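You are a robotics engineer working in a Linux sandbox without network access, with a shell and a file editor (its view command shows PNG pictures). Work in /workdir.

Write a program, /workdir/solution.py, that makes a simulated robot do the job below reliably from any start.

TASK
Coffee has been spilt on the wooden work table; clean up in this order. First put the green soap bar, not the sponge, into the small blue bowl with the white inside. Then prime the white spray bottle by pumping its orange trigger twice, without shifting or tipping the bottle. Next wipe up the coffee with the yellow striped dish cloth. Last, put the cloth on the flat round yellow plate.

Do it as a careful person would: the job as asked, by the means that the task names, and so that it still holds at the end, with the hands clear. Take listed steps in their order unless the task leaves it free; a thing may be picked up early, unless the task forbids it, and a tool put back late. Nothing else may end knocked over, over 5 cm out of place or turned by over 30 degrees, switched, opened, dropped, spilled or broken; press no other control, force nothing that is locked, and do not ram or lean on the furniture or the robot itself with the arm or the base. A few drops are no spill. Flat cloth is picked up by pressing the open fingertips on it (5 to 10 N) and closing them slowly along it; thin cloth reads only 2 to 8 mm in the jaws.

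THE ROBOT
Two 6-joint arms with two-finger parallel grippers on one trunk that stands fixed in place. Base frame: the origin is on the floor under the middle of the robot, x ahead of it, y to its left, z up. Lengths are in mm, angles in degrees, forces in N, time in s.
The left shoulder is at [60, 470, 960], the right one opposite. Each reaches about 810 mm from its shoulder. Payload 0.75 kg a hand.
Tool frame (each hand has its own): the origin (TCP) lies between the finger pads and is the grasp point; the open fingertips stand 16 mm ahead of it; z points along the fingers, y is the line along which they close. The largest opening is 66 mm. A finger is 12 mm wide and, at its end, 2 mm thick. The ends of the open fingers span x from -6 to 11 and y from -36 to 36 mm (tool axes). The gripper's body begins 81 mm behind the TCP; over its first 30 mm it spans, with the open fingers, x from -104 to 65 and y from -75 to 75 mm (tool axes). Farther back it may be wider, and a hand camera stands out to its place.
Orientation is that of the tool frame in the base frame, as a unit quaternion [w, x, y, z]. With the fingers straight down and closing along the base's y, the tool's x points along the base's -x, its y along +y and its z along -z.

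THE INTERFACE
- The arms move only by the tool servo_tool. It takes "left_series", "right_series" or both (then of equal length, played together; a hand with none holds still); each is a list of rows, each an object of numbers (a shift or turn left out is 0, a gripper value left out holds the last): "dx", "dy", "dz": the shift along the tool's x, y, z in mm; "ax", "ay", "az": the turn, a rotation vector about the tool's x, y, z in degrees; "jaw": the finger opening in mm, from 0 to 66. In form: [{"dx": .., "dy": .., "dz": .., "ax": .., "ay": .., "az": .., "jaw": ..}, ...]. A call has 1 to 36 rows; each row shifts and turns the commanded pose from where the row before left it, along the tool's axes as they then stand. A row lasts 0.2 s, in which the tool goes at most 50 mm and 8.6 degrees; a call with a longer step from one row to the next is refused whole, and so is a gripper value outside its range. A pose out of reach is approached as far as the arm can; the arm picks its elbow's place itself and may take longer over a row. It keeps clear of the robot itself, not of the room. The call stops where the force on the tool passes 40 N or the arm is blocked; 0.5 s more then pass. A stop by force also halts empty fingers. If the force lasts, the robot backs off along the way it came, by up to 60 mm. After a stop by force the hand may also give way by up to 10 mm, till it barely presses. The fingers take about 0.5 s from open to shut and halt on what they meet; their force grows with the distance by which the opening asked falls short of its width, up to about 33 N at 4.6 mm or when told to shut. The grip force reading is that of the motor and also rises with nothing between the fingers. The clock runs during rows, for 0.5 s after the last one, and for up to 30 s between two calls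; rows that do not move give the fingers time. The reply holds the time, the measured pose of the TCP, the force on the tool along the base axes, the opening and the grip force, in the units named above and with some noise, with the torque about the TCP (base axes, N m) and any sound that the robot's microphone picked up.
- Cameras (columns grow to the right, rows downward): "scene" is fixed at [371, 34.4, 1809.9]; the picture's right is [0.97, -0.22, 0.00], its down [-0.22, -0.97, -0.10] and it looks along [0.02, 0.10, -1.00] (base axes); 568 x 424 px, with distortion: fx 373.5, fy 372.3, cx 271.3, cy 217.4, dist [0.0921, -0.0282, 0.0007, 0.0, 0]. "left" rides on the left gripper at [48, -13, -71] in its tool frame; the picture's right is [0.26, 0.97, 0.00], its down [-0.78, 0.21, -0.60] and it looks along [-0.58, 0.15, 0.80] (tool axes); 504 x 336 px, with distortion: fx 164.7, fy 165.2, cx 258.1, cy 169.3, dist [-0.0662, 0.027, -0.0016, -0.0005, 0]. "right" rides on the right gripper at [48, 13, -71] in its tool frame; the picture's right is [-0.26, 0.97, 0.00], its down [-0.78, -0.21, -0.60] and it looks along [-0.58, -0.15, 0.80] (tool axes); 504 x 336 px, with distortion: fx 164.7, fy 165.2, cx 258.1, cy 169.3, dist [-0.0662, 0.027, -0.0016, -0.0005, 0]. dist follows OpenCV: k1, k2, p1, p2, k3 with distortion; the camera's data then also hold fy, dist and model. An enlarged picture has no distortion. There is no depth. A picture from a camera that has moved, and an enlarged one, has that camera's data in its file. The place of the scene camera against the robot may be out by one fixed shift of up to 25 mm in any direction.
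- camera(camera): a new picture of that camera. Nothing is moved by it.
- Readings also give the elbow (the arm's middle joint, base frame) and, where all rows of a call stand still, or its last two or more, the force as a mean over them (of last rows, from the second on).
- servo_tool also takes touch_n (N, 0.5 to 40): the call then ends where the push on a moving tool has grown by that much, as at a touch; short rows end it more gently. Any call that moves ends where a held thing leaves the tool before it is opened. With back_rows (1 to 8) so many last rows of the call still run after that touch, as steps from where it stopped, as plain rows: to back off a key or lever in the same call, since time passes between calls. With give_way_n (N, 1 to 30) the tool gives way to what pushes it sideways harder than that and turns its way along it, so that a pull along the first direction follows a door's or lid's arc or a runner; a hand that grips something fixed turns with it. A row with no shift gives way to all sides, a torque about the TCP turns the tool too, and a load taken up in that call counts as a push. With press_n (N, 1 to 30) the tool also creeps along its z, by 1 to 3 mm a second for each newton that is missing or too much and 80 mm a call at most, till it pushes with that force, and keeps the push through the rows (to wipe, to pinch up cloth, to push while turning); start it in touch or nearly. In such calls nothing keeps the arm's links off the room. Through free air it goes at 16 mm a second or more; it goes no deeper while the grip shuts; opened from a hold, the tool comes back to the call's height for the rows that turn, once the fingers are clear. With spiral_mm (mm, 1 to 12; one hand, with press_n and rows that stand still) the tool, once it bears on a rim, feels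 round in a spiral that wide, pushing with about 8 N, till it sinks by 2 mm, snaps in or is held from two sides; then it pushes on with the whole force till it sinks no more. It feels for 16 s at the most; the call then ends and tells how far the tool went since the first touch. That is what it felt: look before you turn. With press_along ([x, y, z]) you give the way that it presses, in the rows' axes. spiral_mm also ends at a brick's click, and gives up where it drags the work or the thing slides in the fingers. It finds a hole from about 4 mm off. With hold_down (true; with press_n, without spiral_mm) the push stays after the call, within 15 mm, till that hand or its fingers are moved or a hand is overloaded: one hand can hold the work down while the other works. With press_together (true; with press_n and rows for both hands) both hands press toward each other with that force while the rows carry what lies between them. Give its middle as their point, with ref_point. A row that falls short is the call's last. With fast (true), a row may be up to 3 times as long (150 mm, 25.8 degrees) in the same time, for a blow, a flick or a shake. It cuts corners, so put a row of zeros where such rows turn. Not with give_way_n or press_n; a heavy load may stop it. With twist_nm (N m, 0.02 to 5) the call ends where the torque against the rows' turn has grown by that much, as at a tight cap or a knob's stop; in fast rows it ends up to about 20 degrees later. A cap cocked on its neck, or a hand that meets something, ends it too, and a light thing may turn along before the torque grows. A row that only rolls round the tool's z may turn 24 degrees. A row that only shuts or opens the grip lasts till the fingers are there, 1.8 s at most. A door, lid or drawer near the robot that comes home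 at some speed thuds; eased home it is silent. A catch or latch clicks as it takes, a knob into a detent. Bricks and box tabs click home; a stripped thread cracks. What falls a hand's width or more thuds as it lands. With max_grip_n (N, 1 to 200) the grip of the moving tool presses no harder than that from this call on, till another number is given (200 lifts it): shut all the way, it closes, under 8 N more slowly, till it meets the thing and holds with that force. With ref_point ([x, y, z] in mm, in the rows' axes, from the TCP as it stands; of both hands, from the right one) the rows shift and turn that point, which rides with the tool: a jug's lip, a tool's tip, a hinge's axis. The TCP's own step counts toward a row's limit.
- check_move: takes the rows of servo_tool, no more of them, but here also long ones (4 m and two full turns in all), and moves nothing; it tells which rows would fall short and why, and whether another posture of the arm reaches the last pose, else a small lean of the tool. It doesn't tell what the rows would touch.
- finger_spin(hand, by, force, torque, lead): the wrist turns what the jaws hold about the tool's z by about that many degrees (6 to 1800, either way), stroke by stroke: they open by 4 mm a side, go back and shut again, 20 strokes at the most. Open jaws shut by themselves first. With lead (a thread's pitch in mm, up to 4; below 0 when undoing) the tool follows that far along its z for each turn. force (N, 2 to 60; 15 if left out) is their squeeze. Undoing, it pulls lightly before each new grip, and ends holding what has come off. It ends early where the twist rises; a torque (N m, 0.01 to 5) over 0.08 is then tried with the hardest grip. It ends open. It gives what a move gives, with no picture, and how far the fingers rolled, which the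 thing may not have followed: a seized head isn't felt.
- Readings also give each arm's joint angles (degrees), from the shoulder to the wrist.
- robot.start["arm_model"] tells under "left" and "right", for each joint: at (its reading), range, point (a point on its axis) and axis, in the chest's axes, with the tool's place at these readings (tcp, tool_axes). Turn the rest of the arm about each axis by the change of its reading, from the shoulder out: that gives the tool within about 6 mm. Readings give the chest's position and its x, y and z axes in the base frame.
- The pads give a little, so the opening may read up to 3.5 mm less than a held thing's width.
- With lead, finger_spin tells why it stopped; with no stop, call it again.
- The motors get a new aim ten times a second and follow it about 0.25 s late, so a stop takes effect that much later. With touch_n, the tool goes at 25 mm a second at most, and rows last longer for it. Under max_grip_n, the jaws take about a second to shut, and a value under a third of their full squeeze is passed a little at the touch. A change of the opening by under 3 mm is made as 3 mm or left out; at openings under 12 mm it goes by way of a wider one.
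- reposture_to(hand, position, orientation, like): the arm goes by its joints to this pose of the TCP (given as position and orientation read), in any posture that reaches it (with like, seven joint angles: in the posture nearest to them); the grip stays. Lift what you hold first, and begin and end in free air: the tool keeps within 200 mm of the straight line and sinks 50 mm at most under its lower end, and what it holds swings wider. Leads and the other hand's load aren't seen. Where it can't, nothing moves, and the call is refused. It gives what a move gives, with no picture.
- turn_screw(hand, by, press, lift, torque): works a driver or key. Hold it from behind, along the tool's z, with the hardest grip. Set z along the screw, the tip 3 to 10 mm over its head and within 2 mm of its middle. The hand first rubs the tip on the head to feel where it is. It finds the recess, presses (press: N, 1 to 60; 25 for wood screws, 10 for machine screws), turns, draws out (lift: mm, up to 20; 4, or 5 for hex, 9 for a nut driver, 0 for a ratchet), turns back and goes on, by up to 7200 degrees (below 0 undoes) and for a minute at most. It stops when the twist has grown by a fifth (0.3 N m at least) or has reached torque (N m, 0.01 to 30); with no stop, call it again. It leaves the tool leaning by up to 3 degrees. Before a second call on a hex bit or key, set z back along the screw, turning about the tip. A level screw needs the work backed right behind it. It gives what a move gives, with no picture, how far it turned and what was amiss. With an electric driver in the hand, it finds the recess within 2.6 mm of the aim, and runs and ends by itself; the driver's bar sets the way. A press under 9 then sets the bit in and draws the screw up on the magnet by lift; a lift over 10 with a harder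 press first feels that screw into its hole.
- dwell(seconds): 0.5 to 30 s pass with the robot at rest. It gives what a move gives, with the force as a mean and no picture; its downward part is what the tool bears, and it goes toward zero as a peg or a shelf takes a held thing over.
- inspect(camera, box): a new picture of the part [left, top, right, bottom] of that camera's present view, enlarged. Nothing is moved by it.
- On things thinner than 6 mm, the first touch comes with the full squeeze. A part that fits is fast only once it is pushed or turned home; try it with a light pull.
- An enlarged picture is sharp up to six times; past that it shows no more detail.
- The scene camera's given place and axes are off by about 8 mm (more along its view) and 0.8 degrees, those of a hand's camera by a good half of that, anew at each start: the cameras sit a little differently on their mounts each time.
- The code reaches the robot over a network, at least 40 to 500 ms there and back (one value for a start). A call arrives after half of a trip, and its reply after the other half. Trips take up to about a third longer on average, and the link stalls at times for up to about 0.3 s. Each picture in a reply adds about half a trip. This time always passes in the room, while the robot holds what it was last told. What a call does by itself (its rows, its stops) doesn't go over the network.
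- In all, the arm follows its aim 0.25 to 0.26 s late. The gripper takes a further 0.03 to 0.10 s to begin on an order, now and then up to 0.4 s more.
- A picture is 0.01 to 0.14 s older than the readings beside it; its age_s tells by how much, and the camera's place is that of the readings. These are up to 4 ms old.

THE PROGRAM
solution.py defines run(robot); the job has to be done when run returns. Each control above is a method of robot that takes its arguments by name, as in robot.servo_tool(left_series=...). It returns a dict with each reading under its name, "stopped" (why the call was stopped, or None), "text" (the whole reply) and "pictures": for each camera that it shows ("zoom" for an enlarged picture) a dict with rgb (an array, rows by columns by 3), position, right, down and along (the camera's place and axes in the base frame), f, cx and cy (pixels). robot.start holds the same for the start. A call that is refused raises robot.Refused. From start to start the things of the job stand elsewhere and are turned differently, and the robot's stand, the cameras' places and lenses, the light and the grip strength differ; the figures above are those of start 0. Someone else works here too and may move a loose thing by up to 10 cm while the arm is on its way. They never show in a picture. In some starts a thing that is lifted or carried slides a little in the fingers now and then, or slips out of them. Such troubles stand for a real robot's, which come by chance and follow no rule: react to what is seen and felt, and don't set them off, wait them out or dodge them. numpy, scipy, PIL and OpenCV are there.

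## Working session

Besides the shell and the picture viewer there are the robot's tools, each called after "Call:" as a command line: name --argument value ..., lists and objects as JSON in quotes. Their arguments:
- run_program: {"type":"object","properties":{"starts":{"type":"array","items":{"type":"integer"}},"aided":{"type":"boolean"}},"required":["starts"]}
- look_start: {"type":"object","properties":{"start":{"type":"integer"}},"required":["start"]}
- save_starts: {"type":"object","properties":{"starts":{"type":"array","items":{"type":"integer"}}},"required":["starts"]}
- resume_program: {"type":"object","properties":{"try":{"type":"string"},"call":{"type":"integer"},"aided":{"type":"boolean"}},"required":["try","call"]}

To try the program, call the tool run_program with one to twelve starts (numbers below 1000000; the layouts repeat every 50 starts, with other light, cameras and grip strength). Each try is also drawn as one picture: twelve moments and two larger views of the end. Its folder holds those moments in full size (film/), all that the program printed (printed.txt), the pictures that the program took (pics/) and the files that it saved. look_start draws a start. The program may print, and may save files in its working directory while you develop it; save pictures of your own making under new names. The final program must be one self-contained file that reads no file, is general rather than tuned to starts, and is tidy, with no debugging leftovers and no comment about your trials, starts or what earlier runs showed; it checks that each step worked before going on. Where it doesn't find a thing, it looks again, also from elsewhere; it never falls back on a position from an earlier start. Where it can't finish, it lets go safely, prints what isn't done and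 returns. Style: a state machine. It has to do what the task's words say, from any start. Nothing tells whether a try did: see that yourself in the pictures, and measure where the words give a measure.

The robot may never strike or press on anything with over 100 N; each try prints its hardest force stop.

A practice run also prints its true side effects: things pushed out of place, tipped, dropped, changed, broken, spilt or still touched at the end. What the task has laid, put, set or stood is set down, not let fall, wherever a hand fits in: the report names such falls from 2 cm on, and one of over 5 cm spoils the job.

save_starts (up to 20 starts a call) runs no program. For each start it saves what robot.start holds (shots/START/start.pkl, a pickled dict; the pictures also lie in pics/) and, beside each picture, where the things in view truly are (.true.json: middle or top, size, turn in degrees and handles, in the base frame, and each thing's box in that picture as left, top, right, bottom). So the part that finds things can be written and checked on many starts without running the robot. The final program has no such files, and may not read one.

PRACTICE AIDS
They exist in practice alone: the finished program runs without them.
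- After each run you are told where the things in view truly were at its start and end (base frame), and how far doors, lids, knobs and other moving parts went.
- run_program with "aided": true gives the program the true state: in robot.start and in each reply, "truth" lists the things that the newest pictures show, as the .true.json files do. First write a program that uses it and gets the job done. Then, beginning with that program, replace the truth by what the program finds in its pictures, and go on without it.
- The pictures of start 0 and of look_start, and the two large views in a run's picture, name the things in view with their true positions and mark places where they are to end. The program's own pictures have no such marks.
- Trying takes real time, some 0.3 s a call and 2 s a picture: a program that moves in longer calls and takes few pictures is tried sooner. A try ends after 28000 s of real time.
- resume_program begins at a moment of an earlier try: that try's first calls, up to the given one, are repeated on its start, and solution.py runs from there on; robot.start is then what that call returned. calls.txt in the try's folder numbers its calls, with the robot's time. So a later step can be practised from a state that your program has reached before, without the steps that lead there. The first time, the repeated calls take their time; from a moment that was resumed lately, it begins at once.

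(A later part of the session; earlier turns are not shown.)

```bash
cd /workdir; ls; ls src dev runs; cat src/p1_base.py
```

```text
dev
pics
runs
shots
solution.py
src
start0
dev:
a1.py
a2.py
a3.py
a4.py
a5.py
a6.py
a7.py
b1.py
b2.py
b3.py
b4.py
e1.py
e2.py
e3.py
e4.py
e5.py
e6.py
e7.py
kin.py
lib0.py
lib1.py
lib2.py
m0.png
m1.png
m2.png
m3.png
m4.png
mont.py
mont0.png
mont12.png
mont24.png
mont36.png
mountfit.pkl
mounts.pkl
reg.py
t1.py
t2.py
tab.py
v.png
v2.png
vis0.py

runs:
002_start1
004_start1
005_start0
006_start2
007_start2
008_start0
009_start2
010_start2
011_start0
012_start0
012_start12
012_start33
013_start0

src:
p1_base.py
p2_vision.py
"""Cleans up spilt coffee: soap into the bowl, prime the spray bottle, wipe, cloth onto the plate.

The scene camera's picture of the table is the map in which everything is placed. The hand
cameras find their own place in that map from the wood grain, which corrects the arms' readings.
Lengths are in mm, angles in degrees, forces in N.
"""
import copy
import itertools
from collections import Counter, namedtuple

import cv2
import numpy as np
from scipy.ndimage import map_coordinates
from scipy.optimize import least_squares
from scipy.spatial.transform import Rotation

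UP = np.array([0.0, 0.0, 1.0])

# The table, the part of it that is searched, and the things on it.
TABLE = 860.0
WORK_MIDDLE, WORK_HALF = np.array([550.0, 110.0, TABLE]), np.array([260.0, 470.0])
PLATE_RADIUS, PLATE_RIM, PLATE_FLOOR = 90.0, TABLE + 19, TABLE + 8
BOWL_RADIUS, BOWL_RIM = 61.0, TABLE + 61
SOAP_HEIGHT = 32.0
BOTTLE_RADIUS, BOTTLE_TOP, COLLAR = 58.0, TABLE + 272, TABLE + 209

# The robot.
SHOULDERS = {'left': np.array([60.0, 470.0, 960.0]), 'right': np.array([60.0, -470.0, 960.0])}
WRIST_REACH = 590.0
WRIST_TO_TCP, TCP_TO_TIP = 199.7, 16.4
OPEN = 66.0


class Trouble(Exception):
    """A step did not go as planned."""


# ---------------------------------------------------------------- geometry

def unit(vector):
    return np.asarray(vector, float) / np.linalg.norm(vector)


def bearing(degrees):
    return np.array([np.cos(np.radians(degrees)), np.sin(np.radians(degrees)), 0.0])


def azimuth(vector):
    return np.degrees(np.arctan2(vector[1], vector[0]))


def wrap(degrees, period=360):
    return (degrees + period / 2) % period - period / 2


def spun(degrees):
    return Rotation.from_rotvec(np.radians(degrees)).as_matrix()


def spin_of(axes):
    return np.degrees(Rotation.from_matrix(axes).as_rotvec())


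def level(point, z):
    return np.array([point[0], point[1], z])


def apart(a, b):
    """Horizontal distance."""
    return np.linalg.norm(np.asarray(a)[..., :2] - np.asarray(b)[..., :2], axis=-1)


def stance(heading, tilt):
    """Tool axes with level fingertips and the fingers swung from straight down toward a heading."""
    along = bearing(heading) * np.sin(np.radians(tilt)) - UP * np.cos(np.radians(tilt))
    across = bearing(heading + 90)
    return np.column_stack([np.cross(across, along), across, along])


def lattice(*axes):
    return np.stack(np.meshgrid(*axes, indexing='ij'), -1).reshape(-1, len(axes))


def ring(radius, z=0.0, count=36, squash=1.0):
    angles = np.linspace(0, 2 * np.pi, count, endpoint=False)
    return np.c_[radius * np.cos(angles), squash * radius * np.sin(angles), np.full(count, z)]


def ramp(value, zero, one):
    return np.clip((value - zero) / (one - zero), 0, 1).astype(np.float32)


def disc(diameter):
    return cv2.getStructuringElement(cv2.MORPH_ELLIPSE, (int(diameter) | 1,) * 2)


def sample(field, pixels, outside='constant'):
    return map_coordinates(field, [pixels[..., 1], pixels[..., 0]], order=1, mode=outside)
```

```bash
cd /workdir; cat src/p2_vision.py
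```

```text
# ---------------------------------------------------------------- pictures

class View:
    """A picture, the place of its camera, and how well each pixel matches the things' colours."""

    def __init__(self, picture, white=None):
        self.rgb = picture['rgb']
        self.origin = np.array(picture['position'], float)
        self.axes = np.column_stack([picture['right'], picture['down'], picture['along']]).astype(float)
        self.lens = np.array([[picture['f'], 0, picture['cx']],
                              [0, picture.get('fy', picture['f']), picture['cy']], [0, 0, 1.0]])
        self.distortion = np.array(picture.get('dist', np.zeros(5)), float)
        self.white = self.find_white() if white is None else white
        self.colours = self.classify()

    def find_white(self):
        """The colour of the white things on the table; they hold the most blue."""
        pixels = Overhead(self, TABLE, WORK_MIDDLE, WORK_HALF, 4.0).of(self.rgb).reshape(-1, 3)
        pixels = pixels[pixels.max(1) > 60]
        if len(pixels) < 200:
            pixels = self.rgb.reshape(-1, 3)
        return np.median(pixels[pixels[:, 2] >= np.percentile(pixels[:, 2], 98)], axis=0)

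    def classify(self):
        red, green, blue = np.moveaxis((self.rgb + 8.0) / (self.white + 8.0), -1, 0)
        redder, yellower = np.log(red / green), np.log(green / blue)
        warmth = redder + yellower
        pale = ramp(green, 0.48, 0.62) * ramp(redder, 0.16, 0.07)
        return {
            'white': pale * ramp(yellower, 0.2, 0.08) * ramp(warmth, -0.35, -0.15),
            'soap': pale * ramp(yellower, 0.08, 0.18) * ramp(yellower, 0.6, 0.45),
            'yellow': ramp(green, 0.35, 0.5) * ramp(yellower - 2.5 * redder, 0.2, 0.5),
            'blue': ramp(blue, 0.25, 0.4) * ramp(warmth, -0.05, -0.5),
            'orange': ramp(red, 0.4, 0.6) * ramp(redder, 0.25, 0.45) * ramp(warmth, 1.05, 1.65),
            'coffee': ramp(red, 0.72, 0.58) * ramp(warmth, 0.8, 1.1),
            'wood': ramp(red, 0.5, 0.65) * ramp(redder, 0.08, 0.16) * ramp(warmth, 1.6, 1.3),
        }

    def placed(self, origin, axes):
        other = copy.copy(self)
        other.origin, other.axes = origin, axes
        return other

    def nudged(self, change):
        return self.placed(self.origin + change[:3], spun(change[3:]) @ self.axes)

    def project(self, points):
        local = (np.asarray(points, float) - self.origin) @ self.axes
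        depth = np.maximum(local[..., 2], 1e-3)
        x, y = np.clip(local[..., 0] / depth, -9, 9), np.clip(local[..., 1] / depth, -9, 9)
        k1, k2, p1, p2, k3 = self.distortion
        r2 = np.minimum(x * x + y * y, 4.0)
        gain = 1 + r2 * (k1 + r2 * (k2 + r2 * k3))
        u = x * gain + 2 * p1 * x * y + p2 * (r2 + 2 * x * x)
        v = y * gain + 2 * p2 * x * y + p1 * (r2 + 2 * y * y)
        return np.stack([u, v], -1) * self.lens.diagonal()[:2] + self.lens[:2, 2]

    def on_table(self, pixels):
        flat = cv2.undistortPoints(pixels.reshape(-1, 1, 2), self.lens, self.distortion)[:, 0]
        rays = np.c_[flat, np.ones(len(flat))] @ self.axes.T
        return self.origin + rays * ((TABLE - self.origin[2]) / rays[:, 2])[:, None]


class Overhead:
    """A level rectangle of the room as a view shows it, redrawn to scale."""

    def __init__(self, view, z, middle, half, cell=1.0):
        half = np.broadcast_to(half, 2)
        self.corner, self.z, self.cell = middle[:2] - half, z, cell
        rows, columns = (2 * half / cell).astype(int)
        self.points = self.place(np.stack(np.meshgrid(np.arange(columns), np.arange(rows)), -1))
        self.pixels = view.project(self.points).astype(np.float32)

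    def place(self, cells):
        xy = self.corner + np.asarray(cells, float)[..., ::-1] * self.cell
        return np.concatenate([xy, np.full(xy.shape[:-1] + (1,), self.z)], -1)

    def of(self, field):
        return cv2.remap(field, self.pixels[..., 0], self.pixels[..., 1], cv2.INTER_LINEAR)

    def blobs(self, mask, gap, thinnest):
        """The connected parts of a mask, with narrow gaps filled and thin strips left out."""
        mask = cv2.morphologyEx(mask.astype(np.uint8), cv2.MORPH_CLOSE, disc(gap / self.cell))
        mask = cv2.morphologyEx(mask, cv2.MORPH_OPEN, disc(thinnest / self.cell))
        count, labels = cv2.connectedComponents(mask)
        return [labels == label for label in range(1, count)]

    def area(self, blob):
        return blob.sum() * self.cell ** 2

    def around(self, blob, width):
        return (cv2.dilate(blob.astype(np.uint8), disc(2 * width / self.cell)) > 0) & ~blob


class TableMap:
    """The wood grain as the scene camera sees it, to find where a hand camera truly is."""

    def __init__(self, view):
        self.sift = cv2.SIFT_create(contrastThreshold=0.02)
        self.points, self.marks = self.features(view, WORK_MIDDLE, WORK_HALF + 60)

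    def features(self, view, middle, half):
        top = Overhead(view, TABLE, middle, half)
        grey = cv2.cvtColor(top.of(view.rgb), cv2.COLOR_RGB2GRAY).astype(np.float32)
        lit = cv2.erode((grey > 35).astype(np.uint8), disc(5))
        tone = np.log(grey + 10) * lit
        mean = cv2.GaussianBlur(tone, (0, 0), 10) / (cv2.GaussianBlur(lit * 1.0, (0, 0), 10) + 1e-3)
        grain = np.clip(128 + (tone - mean) * lit * 500, 0, 255).astype(np.uint8)
        keys, marks = self.sift.detectAndCompute(grain, lit)
        return top.place(np.reshape([key.pt for key in keys], (-1, 2))), marks

    def locate(self, view):
        """The view with its camera at its true place, or None."""
        change = np.zeros(6)
        for gate in (80, 12):
            guess = view.nudged(change)
            points, marks = self.features(guess, view.origin + 150 * view.axes[:, 2], 300)
            if len(points) < 30:
                return None
            near = (apart(points[:, None], self.points[None]) < gate).astype(np.uint8)
            matches = [pair[0] for pair in cv2.BFMatcher().knnMatch(marks, self.marks, 2, near)
                       if len(pair) == 1 or len(pair) == 2 and pair[0].distance < 0.85 * pair[1].distance]
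            if len(matches) < 30:
                return None
            seen, known = points[[m.queryIdx for m in matches]], self.points[[m.trainIdx for m in matches]]
            good = cv2.findHomography(seen[:, :2], known[:, :2], cv2.RANSAC, 2.0, maxIters=5000)[1].ravel() > 0
            if good.sum() < 25:
                return None
            pixels, known = guess.project(seen[good]), known[good]
            change = least_squares(lambda x: (view.nudged(x).on_table(pixels) - known)[:, :2].ravel(),
                                   change, loss='cauchy', f_scale=0.7).x
        plausible = np.linalg.norm(change[:3]) < 70 and np.linalg.norm(change[3:]) < 12
        return view.nudged(change) if plausible else None


def fit_mount(view):
    """Where a hand camera sits on its gripper, from the outline of the dark, open fingers.

    The view is given and returned in tool axes, with the share of the outline that fits.
    """
    corners = np.array([[14.8, 44.8, -10], [9.6, 33, 16.4], [-0.75, 33, 16.4], [-21.5, 38.3, -45]])
    edges = [(a * [1, side, 1], b * [1, side, 1], share, side) for side in (1, -1)
             for a, b, count in zip(corners, corners[1:], (10, 8, 16)) for share in np.linspace(0.12, 0.88, count)]
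    starts, ends, shares, sides = map(np.array, zip(*edges))
    points = starts + (ends - starts) * shares[:, None]

    def outward(guess):
        run = guess.project(points + 0.01 * (ends - starts)) - guess.project(points)
        return np.c_[-run[:, 1], run[:, 0]] * (sides / np.linalg.norm(run, axis=1))[:, None]

    def miss(change):
        return ((view.nudged(change).project(points) - edge) * normals).sum(1)

    light = view.rgb.max(2).astype(np.float32)
    shifts = lattice(*[np.arange(-15, 15.1, 1.5)] * 3)
    field = cv2.GaussianBlur(np.clip(light, 40, 110), (0, 0), 1.5)
    pixels, normals = view.project(points - shifts[:, None]), outward(view)
    contrast = sample(field, pixels + 3 * normals, 'nearest') - sample(field, pixels - 3 * normals, 'nearest')
    change = np.r_[shifts[contrast.mean(1).argmax()], 0, 0, 0]
    field = cv2.GaussianBlur(light, (0, 0), 0.7)
    for reach in (5, 3, 2.5):
        pixels, normals = view.nudged(change).project(points), outward(view.nudged(change))
        steps = np.arange(-reach, reach + 0.01, 0.25)
        profile = sample(field, pixels[:, None] + normals[:, None] * steps[:, None], 'nearest')
        slope = np.gradient(cv2.GaussianBlur(profile, (7, 1), 1.5), axis=1)
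        edge = pixels + normals * steps[slope.argmax(1)][:, None]
        weight = np.clip(slope.max(1) / 5, 0, 1) * (profile[:, 0] < 90)
        change = least_squares(lambda x: np.r_[miss(x) * weight / 0.4, x[:3] / 5, x[3:] / 0.3],
                               change, loss='soft_l1').x
    return view.nudged(change), np.mean((np.abs(miss(change)) < 1) & (weight > 0.3))


# ---------------------------------------------------------------- finding the things

Thing = namedtuple('Thing', 'place yaw')
Patch = namedtuple('Patch', 'place points depths')


class Shape:
    """A rigid thing as groups of points, each with a colour that counts for it or against it."""

    def __init__(self, *groups):
        self.groups = groups

    def fit(self, view, guess, *stages):
        """Searches grids of (x, y, z, yaw), each given by its reaches and steps; returns the best and its score."""
        best = np.r_[guess.place, guess.yaw]
        for reaches, steps in stages:
            reaches, steps = np.broadcast_arrays(reaches, steps)
            poses = best + lattice(*[np.arange(-(r // s), r // s + 1) * s for r, s in zip(reaches, steps)])
            blur = max(0.5, 0.5 * steps[1] * view.lens[0, 0] / np.linalg.norm(best[:3] - view.origin))
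            turns = spun(poses[:, 3:] * UP).transpose(0, 2, 1)
            scores = sum(weight * sample(cv2.GaussianBlur(view.colours[colour], (0, 0), blur),
                                         view.project(points @ turns + poses[:, None, :3])).mean(1)
                         for colour, weight, points in self.groups)
            best = poses[scores.argmax()]
        return Thing(best[:3], best[3]), scores.max()


def head_shape():
    """The orange collar, trigger and nozzle from the side: x toward the nozzle, origin under the collar."""
    outlines = [(0, [(16.4, 3), (16.4, 18)]), (0, [(-16.4, 18), (-16.4, 3)]),
                (-6, [(38.3, -7), (44.7, -7), (46.4, 14), (39.5, 36)]), (3, [(31, 33), (38.5, 13), (37.5, -5)]),
                (-7, [(48, 44), (58.5, 44), (58.5, 58), (48, 58)])]
    edge = [(16.4 * bearing(angle), -UP) for angle in range(-140, -39, 10)]
    for depth, corners in outlines:
        for a, b in itertools.pairwise(np.insert(np.array(corners, float), 1, depth, axis=1)):
            shares = np.arange(1, np.linalg.norm(b - a), 2.0)
            edge += [(a + share * unit(b - a), np.cross([0, 1, 0], unit(b - a))) for share in shares]
    points, normals = map(np.array, zip(*edge))
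    return Shape(('orange', 1, points - 1.5 * normals), ('orange', -1, points + 1.5 * normals))


PLATE = Shape(('yellow', 0.6, np.r_[ring(77.5, -2.5), ring(85, -0.5)]),
              ('yellow', -0.3, np.r_[ring(71, -4), ring(92)]), ('white', 0.4, ring(64, -6)))
BOWL = Shape(('blue', 0.7, ring(58.5, count=60)), ('blue', -0.4, np.r_[ring(51), ring(67)]),
             ('white', 0.3, ring(50)), ('white', -0.3, ring(68)))
BOTTLE = Shape(('white', 0.4, np.r_[ring(45, 60, 8, 0.5), ring(46, 110, 12, 0.5), ring(22, 155, 6, 0.6)]),
               ('white', 0.3, lattice([-26, -10, 10, 28, 43], [-9, 9], [250, 266])),
               ('orange', 0.3, lattice([51, 56], [-3, 3], [258, 264])),
               ('white', -0.4, np.r_[ring(70, 0, 16, 0.65), lattice([-52, 56], [-10, 10], [264])]))
HEAD = head_shape()


def find_round(shape, z, view, near=WORK_MIDDLE, half=WORK_HALF, least=0.3):
    thing, score = shape.fit(view, Thing(level(near, z), 0), ((*np.broadcast_to(half, 2), 0, 0), 5),
                             ((6, 6, 0, 0), 1))
    return thing if score > least else None


def find_plate(view, **where):
    return find_round(PLATE, PLATE_RIM, view, **where)


def find_bowl(view, **where):
    return find_round(BOWL, BOWL_RIM, view, **where)


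def find_bottle(view, near=WORK_MIDDLE, half=WORK_HALF):
    thing, score = BOTTLE.fit(view, Thing(level(near, TABLE), 0),
                              ((*np.broadcast_to(half, 2), 0, 165), (12, 12, 1, 30)),
                              ((12, 12, 0, 30), (3, 3, 1, 6)), ((3, 3, 0, 8), (1, 1, 1, 2)))
    return thing if score > 0.55 else None


def find_soap(view, z, near=WORK_MIDDLE, half=WORK_HALF):
    """The middle of the soap's top, taken to lie at the height z, and the heading of its long side."""
    top = Overhead(view, z, near, half)
    yellow = top.of(view.colours['yellow'])
    found = []
    for blob in top.blobs(top.of(view.colours['soap']) > 0.5, 1, 21):
        middle, (length, width), angle = cv2.minAreaRect(top.points[blob][:, :2].astype(np.float32))
        if length < width:
            length, width, angle = width, length, angle + 90
        if 45 < length < 125 and 26 < width < 85 and yellow[blob].mean() < 0.5:
            found.append((abs(length - 80) + abs(width - 55), Thing(level(middle, z), angle)))
    return min(found, key=lambda entry: entry[0])[1] if found else None


def as_patch(top, blob):
    depths = cv2.distanceTransform(blob.astype(np.uint8), cv2.DIST_L2, 3) * top.cell
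    return Patch(top.points[blob].mean(0), top.points[blob], depths[blob])


def find_cloth(view, near=WORK_MIDDLE, half=WORK_HALF):
    """The points that the cloth covers, each with its distance from the cloth's edge."""
    top = Overhead(view, TABLE + 8, near, half, 2.0)
    yellow = top.of(view.colours['yellow']) > 0.5
    blobs = [blob for blob in top.blobs(yellow | (top.of(view.colours['soap']) > 0.5), 5, 28)
             if top.area(blob) > 2500 and top.area(blob & yellow) > 0.3 * top.area(blob)]
    return as_patch(top, max(blobs, key=top.area)) if blobs else None


def find_spill(view):
    """The largest dark brown blot that has wood all round it."""
    top = Overhead(view, TABLE, WORK_MIDDLE, WORK_HALF, 2.0)
    wood = top.of(view.colours['wood'])
    blobs = [blob for blob in top.blobs(top.of(view.colours['coffee']) > 0.5, 5, 9)
             if 1200 < top.area(blob) < 25000 and wood[top.around(blob, 20)].mean() > 0.6]
    return as_patch(top, max(blobs, key=top.area)) if blobs else None
```

```bash
cd /workdir; cat dev/lib1.py | sed -n 1,400p
```

```text
import copy, pickle
import cv2
import numpy as np
from scipy.ndimage import map_coordinates
from scipy.optimize import least_squares
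from scipy.spatial.transform import Rotation
np.set_printoptions(precision=1, suppress=True, linewidth=170)

TABLE = 860.0
UP = np.array([0.0, 0.0, 1.0])
SH = {'left': np.array([60., 470, 960]), 'right': np.array([60., -470, 960])}

def unit(v):
    v = np.asarray(v, float)
    return v / np.linalg.norm(v)
def turn(axis, degrees):
    return Rotation.from_rotvec(unit(axis) * np.radians(degrees)).as_matrix()
def rotvec(R):
    return np.degrees(Rotation.from_matrix(R).as_rotvec())
def frame(z, y):
    z = unit(z); y = unit(np.asarray(y, float) - z * np.dot(y, z))
    return np.column_stack([np.cross(y, z), y, z])
DOWN = frame([0, 0, -1], [0, 1, 0])
def lean(name, p, tilt, roll=0):
    d = np.array(p, float) - SH[name]; d[2] = 0; d = unit(d); t = np.radians(tilt)
    return frame(d * np.sin(t) + [0, 0, -np.cos(t)], np.cross(UP, d)) @ turn(UP, roll)

class View:
    def __init__(self, picture):
        self.rgb = picture['rgb']
        self.origin = np.array(picture['position'], float)
        self.axes = np.column_stack([picture['right'], picture['down'], picture['along']]).astype(float)
        self.K = np.array([[picture['f'], 0, picture['cx']], [0, picture.get('fy', picture['f']), picture['cy']], [0, 0, 1.0]])
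        self.dist = np.array(picture.get('dist', np.zeros(5)), float)
    def placed(self, origin, axes):
        other = copy.copy(self); other.origin, other.axes = origin, axes
        return other
    def nudged(self, x):
        return self.placed(self.origin + x[:3], Rotation.from_rotvec(np.radians(x[3:])).as_matrix() @ self.axes)
    def project(self, points):
        c = (np.asarray(points, float) - self.origin) @ self.axes
        depth = np.maximum(c[..., 2], 1e-3)
        x, y = np.clip(c[..., 0] / depth, -9, 9), np.clip(c[..., 1] / depth, -9, 9)
        k1, k2, p1, p2, k3 = self.dist
        r2 = np.minimum(x * x + y * y, 4.0)
        gain = 1 + r2 * (k1 + r2 * (k2 + r2 * k3))
        u = x * gain + 2 * p1 * x * y + p2 * (r2 + 2 * x * x)
        v = y * gain + 2 * p2 * x * y + p1 * (r2 + 2 * y * y)
        return np.stack([self.K[0, 0] * u + self.K[0, 2], self.K[1, 1] * v + self.K[1, 2]], -1)
    def on_level(self, pixels, z):
        flat = cv2.undistortPoints(np.asarray(pixels, float).reshape(-1, 1, 2), self.K, self.dist)[:, 0]
        rays = np.c_[flat, np.ones(len(flat))] @ self.axes.T
        return self.origin + rays * ((z - self.origin[2]) / rays[:, 2])[:, None]
    def top(self, z, centre, half, res=1.0):
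        return Patch(self, z, centre, half, res)

class Patch:
    def __init__(self, view, z, centre, half, res):
        half = np.broadcast_to(half, 2)
        self.corner, self.z, self.res = np.asarray(centre[:2], float) + half, z, res
        rows, cols = (2 * half / res).astype(int)
        self.points = self.place(np.stack(np.meshgrid(np.arange(cols), np.arange(rows)), -1))
        pixels = view.project(self.points).astype(np.float32)
        self.rgb = cv2.remap(view.rgb, pixels[..., 0], pixels[..., 1], cv2.INTER_LINEAR)
    def place(self, pixels):
        pixels = np.asarray(pixels, float)
        xy = self.corner - pixels[..., ::-1] * self.res
        return np.concatenate([xy, np.full(xy.shape[:-1] + (1,), self.z)], -1)

def sample(field, pixels):
    return map_coordinates(field, [pixels[..., 1], pixels[..., 0]], order=1, mode='nearest')

def finger_outline():
    corners = np.array([[14.8, 44.8, -10], [9.6, 33, 16.4], [-0.75, 33, 16.4], [-21.5, 38.3, -45]])
    points, ahead, sides = [], [], []
    for side in (1, -1):
        c = corners * [1, side, 1]
        for a, b, n in zip(c, c[1:], (10, 8, 16)):
            p = a + (b - a) * np.linspace(0.12, 0.88, n)[:, None]
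            points.append(p); ahead.append(p + 0.01 * (b - a)); sides.append(np.full(n, side))
    return np.concatenate(points), np.concatenate(ahead), np.concatenate(sides)

def fit_mount(view):
    points, ahead, sides = finger_outline()
    light = view.rgb.max(2).astype(np.float32)
    def normals(v):
        t = v.project(ahead) - v.project(points)
        return np.c_[-t[:, 1], t[:, 0]] * (sides / np.linalg.norm(t, axis=1))[:, None]
    steps = np.arange(-15, 15.1, 1.5)
    grid = np.stack(np.meshgrid(steps, steps, steps), -1).reshape(-1, 3)
    field = cv2.GaussianBlur(np.clip(light, 40, 110), (0, 0), 1.5)
    uv, n = view.project(points - grid[:, None]), normals(view)
    x = np.r_[grid[(sample(field, uv + 3 * n) - sample(field, uv - 3 * n)).mean(1).argmax()], 0, 0, 0]
    field = cv2.GaussianBlur(light, (0, 0), 0.7)
    for reach in (5, 3, 2.5):
        uv, n = view.nudged(x).project(points), normals(view.nudged(x))
        t = np.arange(-reach, reach + 0.01, 0.25)
        profile = sample(field, uv[:, None] + n[:, None] * t[:, None])
        slope = np.gradient(cv2.GaussianBlur(profile, (7, 1), 1.5), axis=1)
        edge = uv + n * t[slope.argmax(1)][:, None]
        weight = np.clip(slope.max(1) / 5, 0, 1) * (profile[:, 0] < 90)
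        miss = lambda x: ((view.nudged(x).project(points) - edge) * n).sum(1)
        x = least_squares(lambda x: np.r_[miss(x) * weight / 0.4, x[:3] / 5, x[3:] / 0.3], x, loss='soft_l1').x
    return x, np.mean((np.abs(miss(x)) < 1) & (weight > 0.3))

class TableMap:
    def __init__(self, view):
        self.sift = cv2.SIFT_create(contrastThreshold=0.02)
        self.points, self.marks = self.features(view, [600, 100], [300, 500])
    def features(self, view, centre, half):
        patch = view.top(TABLE, centre, half)
        grey = cv2.cvtColor(patch.rgb, cv2.COLOR_RGB2GRAY).astype(np.float32)
        lit = cv2.erode((grey > 35).astype(np.uint8), np.ones((5, 5), np.uint8))
        level = np.log(grey + 10)
        mean = cv2.GaussianBlur(level * lit, (0, 0), 10) / (cv2.GaussianBlur(lit.astype(np.float32), (0, 0), 10) + 1e-3)
        keys, marks = self.sift.detectAndCompute(np.clip(128 + (level - mean) * lit * 500, 0, 255).astype(np.uint8), lit)
        return patch.place(np.reshape([k.pt for k in keys], (-1, 2))), marks
    def locate(self, view):
        x = np.zeros(6)
        for gate in (80, 12):
            guess = view.nudged(x)
            points, marks = self.features(guess, view.origin[:2] + view.axes[:2, 2] * 150, 300)
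            if len(points) < 30: return None
            near = (np.linalg.norm(points[:, None, :2] - self.points[None, :, :2], axis=2) < gate).astype(np.uint8)
            pairs = [(m[0].queryIdx, m[0].trainIdx) for m in cv2.BFMatcher().knnMatch(marks, self.marks, 2, near)
                     if len(m) == 1 or (len(m) == 2 and m[0].distance < 0.85 * m[1].distance)]
            if len(pairs) < 30: return None
            seen, known = points[[a for a, _ in pairs]], self.points[[b for _, b in pairs]]
            _, good = cv2.findHomography(seen[:, :2], known[:, :2], cv2.RANSAC, 2.0, maxIters=5000)
            good = good.ravel() > 0
            if good.sum() < 25: return None
            pixels = guess.project(seen[good])
            x = least_squares(lambda x: (view.nudged(x).on_level(pixels, TABLE) - known[good])[:, :2].ravel(), x, loss='cauchy', f_scale=0.7).x
        self.count = good.sum()
        return view.nudged(x)

LOG = []
def keep(r, cam, tag, **kw):
    LOG.append(dict(tag=tag, cam=cam, pic=r['pictures'].get('zoom') or r['pictures'][cam], truth=r.get('truth'), **kw))
    pickle.dump(LOG, open('log.pkl', 'wb'))
    return View(LOG[-1]['pic'])
def scene(robot, tag='', at=None, half=80):
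    if at is None: return keep(robot.camera(camera='scene'), 'scene', tag)
    u, v = SCENE[0].project(at)
    return keep(robot.inspect(camera='scene', box=[int(max(0, u - half)), int(max(0, v - half * .75)), int(min(567, u + half)), int(min(423, v + half * .75))]), 'scene', tag)
SCENE = []
def truth(r, name):
    for t in r.get('truth') or []:
        if t['name'] == name: return t

class Arm:
    def __init__(s, robot, name, r=None):
        s.robot, s.name = robot, name
        s.take(r or robot.start); s.cp, s.cR = s.p.copy(), s.R.copy()
        g = 1 if name == 'left' else -1
        s.mount = (np.array([48.1, -12.8 * g, -70.6]), np.array([[.2562 * g, .9666, 0], [-.7758, .2056 * g, -.5965], [-.5766, .1528 * g, .8026]]).T)
        s.dp, s.dR = np.zeros(3), np.eye(3)
    def take(s, r):
        s.r = r; q = r[s.name + '_orientation']
        s.p = np.array(r[s.name + '_position']); s.R = Rotation.from_quat(list(q[1:]) + [q[0]]).as_matrix()
        s.F = np.array(r.get(s.name + '_mean force', r[s.name + '_wrist_force'])); s.q = np.array(r[s.name + '_joint angles'])
        s.jaw = r[s.name + '_opening']; s.grip = r[s.name + '_finger_force']
    @property
    def P(s): return s.p + s.dp
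    @property
    def T(s): return s.R @ s.dR
    def look(s, tag=''):
        v = keep(s.robot.camera(camera=s.name), s.name, tag, p=s.p, R=s.R, dp=s.dp, dR=s.dR, mount=s.mount)
        return v.placed(s.P + s.T @ s.mount[0], s.T @ s.mount[1])
    def calibrate(s):
        v = s.look('cal').placed(*s.mount); x, q = fit_mount(v); v = v.nudged(x); s.mount = (v.origin, v.axes)
        print('mount', s.name, x, q)
    def fix(s, table, tag=''):
        v = table.locate(s.look(tag))
        if v is None: print('no fix', tag); return None
        T = v.axes @ s.mount[1].T
        s.dp, s.dR = v.origin - T @ s.mount[0] - s.p, s.R.T @ T
        print('   fix', tag, table.count, 'dp', s.dp, 'dR', rotvec(s.dR), 'P', s.P, 'tips dz %.1f' % (s.T[2, 1] * 66))
        LOG[-1].update(origin=v.origin, axes=v.axes)
        return v
    def rows(s, p, R, step=30, turn=7, n=None):
        rv = rotvec(s.cR.T @ R)
        n = n or max(1, int(np.ceil(max(np.linalg.norm(p - s.cp) / step, np.linalg.norm(rv) / turn))))
        out = []; Rc = s.cR
        for i in range(n):
            out.append(dict(zip(('dx', 'dy', 'dz', 'ax', 'ay', 'az'), map(float, np.r_[Rc.T @ (p - s.cp), rv] / n))))
            Rc = Rc @ Rotation.from_rotvec(np.radians(rv) / n).as_matrix()
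        s.cp, s.cR = np.array(p, float), R
        return out
    def send(s, rows, tag='', **kw):
        for i in range(0, len(rows), 36):
            r = s.robot.servo_tool(**{s.name + '_series': rows[i:i + 36]}, **kw); s.take(r)
            if r['stopped']:
                s.cp, s.cR = s.p.copy(), s.R.copy(); break
        s.log(tag)
        return r
    def log(s, tag=''):
        r = s.r
        extra = [k + '=' + str(r[k]) for k in r if k not in ('text', 'truth', 'pictures', 'stopped', 't', 'arm_model') and not k.startswith(('left_', 'right_', 'chest')) and 'joints allow' not in k and 'stops so far' not in k and 'stopped in' not in k]
        print(f"{r['t']:6.1f} {s.name[0]} {tag} P={s.P} e={s.p - s.cp} rot={rotvec(s.R @ s.cR.T)} F={s.F} q={s.q.round(0)[[0,1,3,4,5,6]]} jaw={s.jaw} g={s.grip}", r['stopped'] or '', *extra)
    def go(s, P, T=None, step=30, turn=7, n=None, still=0, tag='', jaw=None, **kw):
        rows = s.rows(np.array(P, float) - s.dp, s.cR if T is None else T @ s.dR.T, step, turn, n) + [{'dx': 0.0}] * still
        if jaw is not None: rows[0] = dict(rows[0], jaw=jaw)
        return s.send(rows, tag, **kw)
    def by(s, d, **kw):
        return s.go(s.cp + s.dp + d, **kw)
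    def trim(s, P, T, tag='trim', **kw):
        return s.send(s.rows(s.cp + P - s.P, T @ s.T.T @ s.cR, **kw) + [{'dx': 0.0}], tag)
def park(robot):
    L, A = Arm(robot, 'left'), Arm(robot, 'right')
    L.go([260, 420, 1100], DOWN); A.go([170, -234, 1020], lean('right', [170, -234, 1000], 0))
    v = scene(robot, 'map'); SCENE[:] = [v]
    return L, A, TableMap(v)
```

```bash
cd /workdir; cat dev/lib2.py; echo ------; cat dev/e7.py; echo ------; cat dev/e5.py; echo -----; cat dev/e3.py; echo -----; cat dev/t1.py; echo ----; cat dev/t2.py; echo; cat dev/kin.py; cat dev/mont.py
```

```text
def polyline(corners, spacing=3.0):
    points, normals = [], []
    for a, b in zip(corners, corners[1:]):
        a, b = np.array(a, float), np.array(b, float)
        n = max(1, int(np.linalg.norm(b - a) / spacing))
        points.append(a + (b - a) * ((np.arange(n) + .5) / n)[:, None])
        normals.append(np.tile(unit([b[1] - a[1], a[0] - b[0]]), (n, 1)))
    return np.concatenate(points), np.concatenate(normals)

def head_outline():
    """(forward, toward camera, up) from the middle of the collar's lower edge"""
    parts = [(0, [(16.4, 3), (16.4, 18)]), (0, [(-16.4, 18), (-16.4, 3)]),
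             (6, [(38.3, -7), (44.7, -7), (46.4, 14), (39.5, 36)]), (-3, [(31, 33), (38.5, 13), (37.5, -5)]),
             (7, [(48, 44), (58.5, 44), (58.5, 58), (48, 58)])]
    points, normals = [], []
    for depth, corners in parts:
        p, n = polyline(corners, 2.0)
        points.append(np.insert(p, 1, depth, axis=1)); normals.append(np.insert(n, 1, 0, axis=1))
    a = np.radians(np.arange(-50, 51, 10))
    points.append(16.4 * np.c_[np.sin(a), np.cos(a), 0 * a]); normals.append(np.tile([0, 0, -1.0], (len(a), 1)))
    return np.concatenate(points), np.concatenate(normals)

def orange(view):
    rgb = view.rgb.astype(np.float32)
    return np.clip(((rgb[..., 0] - rgb[..., 2]) / (rgb[..., 0] + rgb[..., 2] + 30) - 0.35) / 0.3, 0, 1)

def fit_head(view, guess, forward, spans=((24, 2), (4, 1), (1.5, .25))):
    points, normals = head_outline()
    side = np.cross(forward, UP); side *= np.sign(side @ (view.origin - guess))
    axes = np.array([forward, side, UP])
    points, normals = points @ axes, normals @ axes
    field = orange(view); x = np.array(guess, float)
    for reach, step in spans:
        mm = np.linalg.norm(x - view.origin) / view.K[0, 0]
        gap = max(step, mm)
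        f = cv2.GaussianBlur(field, (0, 0), 0.6 * gap / mm)
        s = np.arange(-reach, reach + .01, step)
        grid = x + np.stack(np.meshgrid(s, s, s), -1).reshape(-1, 3) @ np.array([forward, 2 * unit(x - view.origin), UP])
        score = (sample(f, view.project(grid[:, None] + points - gap * normals)) - sample(f, view.project(grid[:, None] + points + gap * normals))).mean(1)
        x = grid[score.argmax()]
    return x, score.max()
------
def state(robot, tag):
    r = robot.camera(camera='left')
    b, t = truth(r, 'spray bottle'), truth(r, 'spray bottle trigger')
    print('      ', tag, b and (b['centre'], b['yaw'], b['tilt']), t and (t['now'], t['handles']))
def sw(mm, **k):
    return dict(ax=float(np.degrees(mm / 199.7)), dy=-float(mm), **k)
def run(robot):
    def do(rows, **k):
        r = robot.servo_tool(left_series=rows + [{'dx': 0.}] * 2, **k)
        print(r['left_position'], r['left_opening'], r['left_finger_force'], r['stopped'], r.get('heard')); state(robot, '')
    for i in range(2):
        VARIANT
------
def run(robot):
    A = Arm(robot, 'right')
    A.dp = np.array([8.2,4.3,1.7]); A.dR = Rotation.from_rotvec(np.radians([-1.2,1,6.6])).as_matrix()
    A.cp = A.p - [4.5,5.5,22.4]; A.cR = Rotation.from_rotvec(np.radians([2.1,-1.8,0.1])).as_matrix().T @ A.R
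    SCENE[:] = [scene(robot)]
    sp = np.array([530., -10, 860])
    scene(robot, '', sp)
    def tip(P, T, **kw):
        return A.go(np.array(P) - 16 * T[:, 2], T, **kw)
    T = lean('right', sp, 38)
    tip([525, -130, 862], lean('right', sp, 30), step=10, turn=4, tag='slide')
    scene(robot, '', sp)
    tip([530, -70, 860], T, step=10, turn=4, tag='slide')
    scene(robot, '', sp)
    tip([530, 30, 858], T, step=10, turn=4, tag='slide')
    scene(robot, '', sp)
    tip([530, -130, 858], T, step=10, turn=4, tag='slide')
    scene(robot, '', sp)
    A.look()
    print(truth(LOG[-2], 'dish cloth'))
-----
def run(robot):
    L, A, M = park(robot)
    c = np.array(truth(robot.start, 'dish cloth')['centre'])
    R = turn([0, 1, 0], -20) @ DOWN
    A.go([330, -140, 1020], R)
    A.go(c + [0, 0, 120], R, tag='above', still=1)
    A.calibrate(); A.fix(M, 'above')
    c = c + A.dp * [1, 1, 0]
    A.go(c + [0, 0, 50], R, tag='above', still=1); A.fix(M)
    A.trim(c + [0, 0, 30], R); A.fix(M)
    A.trim(c + [0, 0, 25], R); A.fix(M)
    for i in range(7):
        A.by([0, 0, -3], still=2, tag='down')
    A.fix(M, 'pressed')
    r = A.send([{'jaw': float(j)} for j in np.linspace(62, 0, 16)] + [{'dx': 0.}] * 3, 'close')
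    A.look('closed')
    A.by([0, 0, 40], step=10, still=2); A.look('lift')
    A.by([0, 0, 80], step=20, still=2); A.look('lift')
    scene(robot, 'lifted', c); print(truth(LOG[-1], 'dish cloth'))
-----
import sys,json,glob,time; sys.path.insert(0,'/workdir/dev')
exec(open('/workdir/src/p1_base.py').read()+open('/workdir/src/p2_vision.py').read())
from mont import mont
from kin import load
np.set_printoptions(precision=1, suppress=True, linewidth=170)
def pic(path):
    d=json.load(open(path[:-4]+'.json')); d['rgb']=cv2.imread(path)[...,::-1].copy(); return d
_fit=Shape.fit; SC=[]
def fit(*a):
    r=_fit(*a); SC.append(round(float(r[1]),2)); return r
Shape.fit=fit
def draw(v,things,tag=''):
    im=v.rgb[...,::-1].copy()
    def poly(P,c): cv2.polylines(im,[(v.project(P)*8).astype(np.int32)],True,c,1,cv2.LINE_AA,3)
    for k,t in things.items():
        if t is None: continue
        if k=='plate': poly(t.place+ring(90),(255,0,255))
        if k=='bowl': poly(t.place+ring(60),(0,0,255))
        if k=='soap': poly(t.place+np.array([[40,27.5,0],[40,-27.5,0],[-40,-27.5,0],[-40,27.5,0]])@spun(t.yaw*UP).T,(255,0,0))
        if k=='bottle': poly(t.place+np.array([[58,0,262],[46,13,270],[-35,13,270],[-35,-13,270],[46,-13,270]])@spun(t.yaw*UP).T,(255,0,0)); poly(t.place+ring(52,0,squash=.55)@spun(t.yaw*UP).T,(255,0,0))
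        if k in('cloth','spill'):
            for u in v.project(t.points[t.depths<3]).astype(int): cv2.circle(im,tuple(u.tolist()),0,(255,255,0))
    cv2.putText(im,tag,(3,14),0,.5,(255,0,255),2)
    return im
def everything(v):
    return dict(plate=find_plate(v),bowl=find_bowl(v),bottle=find_bottle(v),soap=find_soap(v,900),cloth=find_cloth(v),spill=find_spill(v))
if __name__=='__main__':
    ims=[]
    for s in range(40):
        v=View(load(s)['pictures']['scene']); SC.clear(); t0=time.time()
        T={t['name']:t for t in json.load(open(glob.glob(f'/workdir/shots/{s}/pics/*scene.true.json')[0]))['things']}
        c=np.array(T['side plate']['centre']); F=everything(v)
        ref=dict(plate=c,bowl=np.array(T.get('small blue bowl',{'centre':c})['centre']),bottle=c+[70,-200,0],soap=c,cloth=c+[-10,-487,0],spill=c+[10,-330,0])
        z=PLATE.fit(v,F['plate'],((16,16,48,0),(2,2,6,1)),((2,2,8,0),(.5,.5,1,1)))[0].place[2]-PLATE_RIM if F['plate'] else 0
        print(s,SC,'z',z,*[f"{k}={'NONE' if t is None else (t.place-ref[k])[:2].round()}{round(t.yaw) if t and k in('soap','bottle') else ''}" for k,t in F.items()],'%.1fs'%(time.time()-t0))
        ims.append(draw(v,F,str(s)))
    pickle=None
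    for i in range(0,40,9): mont(ims[i:i+9],3,out=f'/workdir/dev/m{i//9}.png')
----
from t1 import *
import pickle
prof={'p':[], 'b':[]}; rs=np.arange(40,100,1.)
for s in (1,2,4,5,6,17,24,25,26,27,29,31,32,33,37,39):
    v=View(load(s)['pictures']['scene'])
    T={t['name']:t for t in json.load(open(glob.glob(f'/workdir/shots/{s}/pics/*scene.true.json')[0]))['things']}
    p=find_plate(v); b=find_bowl(v); c=find_cloth(v)
    p2=PLATE.fit(v,p,((16,16,60,0),(2,2,6,1)),((2,2,8,0),(.5,.5,1,1)))[0]
    far=c.points[c.points[:,0]>c.points[:,0].max()-70]
    tc=np.array(T['dish cloth']['corners']); tp=np.array(T['side plate']['centre'])
    k=(p.place[1]-far[:,1].mean())/(tp[1]-(tc[0,1]+tc[1,1])/2+1)
    H=v.origin[2]-860
    print(s,'scale',round(k,3),'dz from scale',round(H*(1-1/k)),'plate z',p2.place[2]-879, 'diff', round(p2.place[2]-879-H*(1-1/k)))
    w=v.nudged(np.array([0,0,-H*(1-1/k),0,0,0])); p=find_plate(w); b=find_bowl(w)
    for n,t in (('p',p),('b',b)):
        prof[n].append([[sample(w.colours[col],w.project(t.place+ring(r,0,72))).mean() for r in rs] for col in ('white','yellow','blue','wood')])
np.set_printoptions(precision=2,linewidth=200)
print(np.c_[rs,np.mean(prof['p'],0).T,np.mean(prof['b'],0).T][8:56])

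import numpy as np, pickle
from scipy.spatial.transform import Rotation as Rot
def load(s): return pickle.load(open(f'/workdir/shots/{s}/start.pkl','rb'))
class Kin:
    def __init__(s,m,chest):
        s.at=np.array(m['at']); s.rng=np.array(m['range']); s.pt=np.array(m['point'])+chest; s.ax=np.array(m['axis'])
        s.tcp=np.array(m['tcp'])+chest; s.R=np.array(m['tool_axes']).T
    def fk(s,q):
        R=np.eye(3); t=np.zeros(3); pts=[];axs=[]
        for i in range(7):
            pts.append(R@s.pt[i]+t); axs.append(R@s.ax[i])
            n=np.linalg.norm(s.ax[i])
            if n<.5: continue
            Ri=Rot.from_rotvec(s.ax[i]/n*np.radians(q[i]-s.at[i])).as_matrix()
            t=t+R@(s.pt[i]-Ri@s.pt[i]); R=R@Ri
        return R@s.tcp+t,R@s.R,np.array(pts),np.array(axs)
if __name__=='__main__':
    np.set_printoptions(precision=1,suppress=True)
    for st in (0,9):
        d=load(st)
        for h in ('left','right'):
            k=Kin(d['arm_model'][h],np.array(d['chest position']))
            print(st,h,d[h+'_position'],d[h+'_orientation'],d[h+'_joint angles'])
            p,R,pts,axs=k.fk(np.zeros(7)); print(p,'\n',R.round(2).tolist(),'\n',pts,'\n',axs.round(2).tolist())
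    for st in range(40):
        d=load(st)
        print(st,d['left_orientation'],d['right_orientation'],d['left_joint angles'],d['right_joint angles'],d['left_opening'])
import sys,cv2,numpy as np
def mont(ims,cols=3,out='/workdir/dev/v.png',w=None):
    h=max(i.shape[0] for i in ims); W=max(i.shape[1] for i in ims)
    ims=[cv2.copyMakeBorder(i,0,h-i.shape[0],0,W-i.shape[1],0) for i in ims]
    while len(ims)%cols: ims.append(np.zeros_like(ims[0]))
    m=np.vstack([np.hstack(ims[i:i+cols]) for i in range(0,len(ims),cols)])
    if w and m.shape[1]>w: m=cv2.resize(m,None,fx=w/m.shape[1],fy=w/m.shape[1],interpolation=cv2.INTER_AREA)
    cv2.imwrite(out,m)
if __name__=='__main__':
    ims=[]
    for f in sys.argv[2:]:
        im=cv2.imread(f); cv2.putText(im,'/'.join(f.split('/')[-3:])[-34:],(3,14),0,.45,(255,0,255),1); ims.append(im)
    mont(ims,int(sys.argv[1]),w=1600)
```

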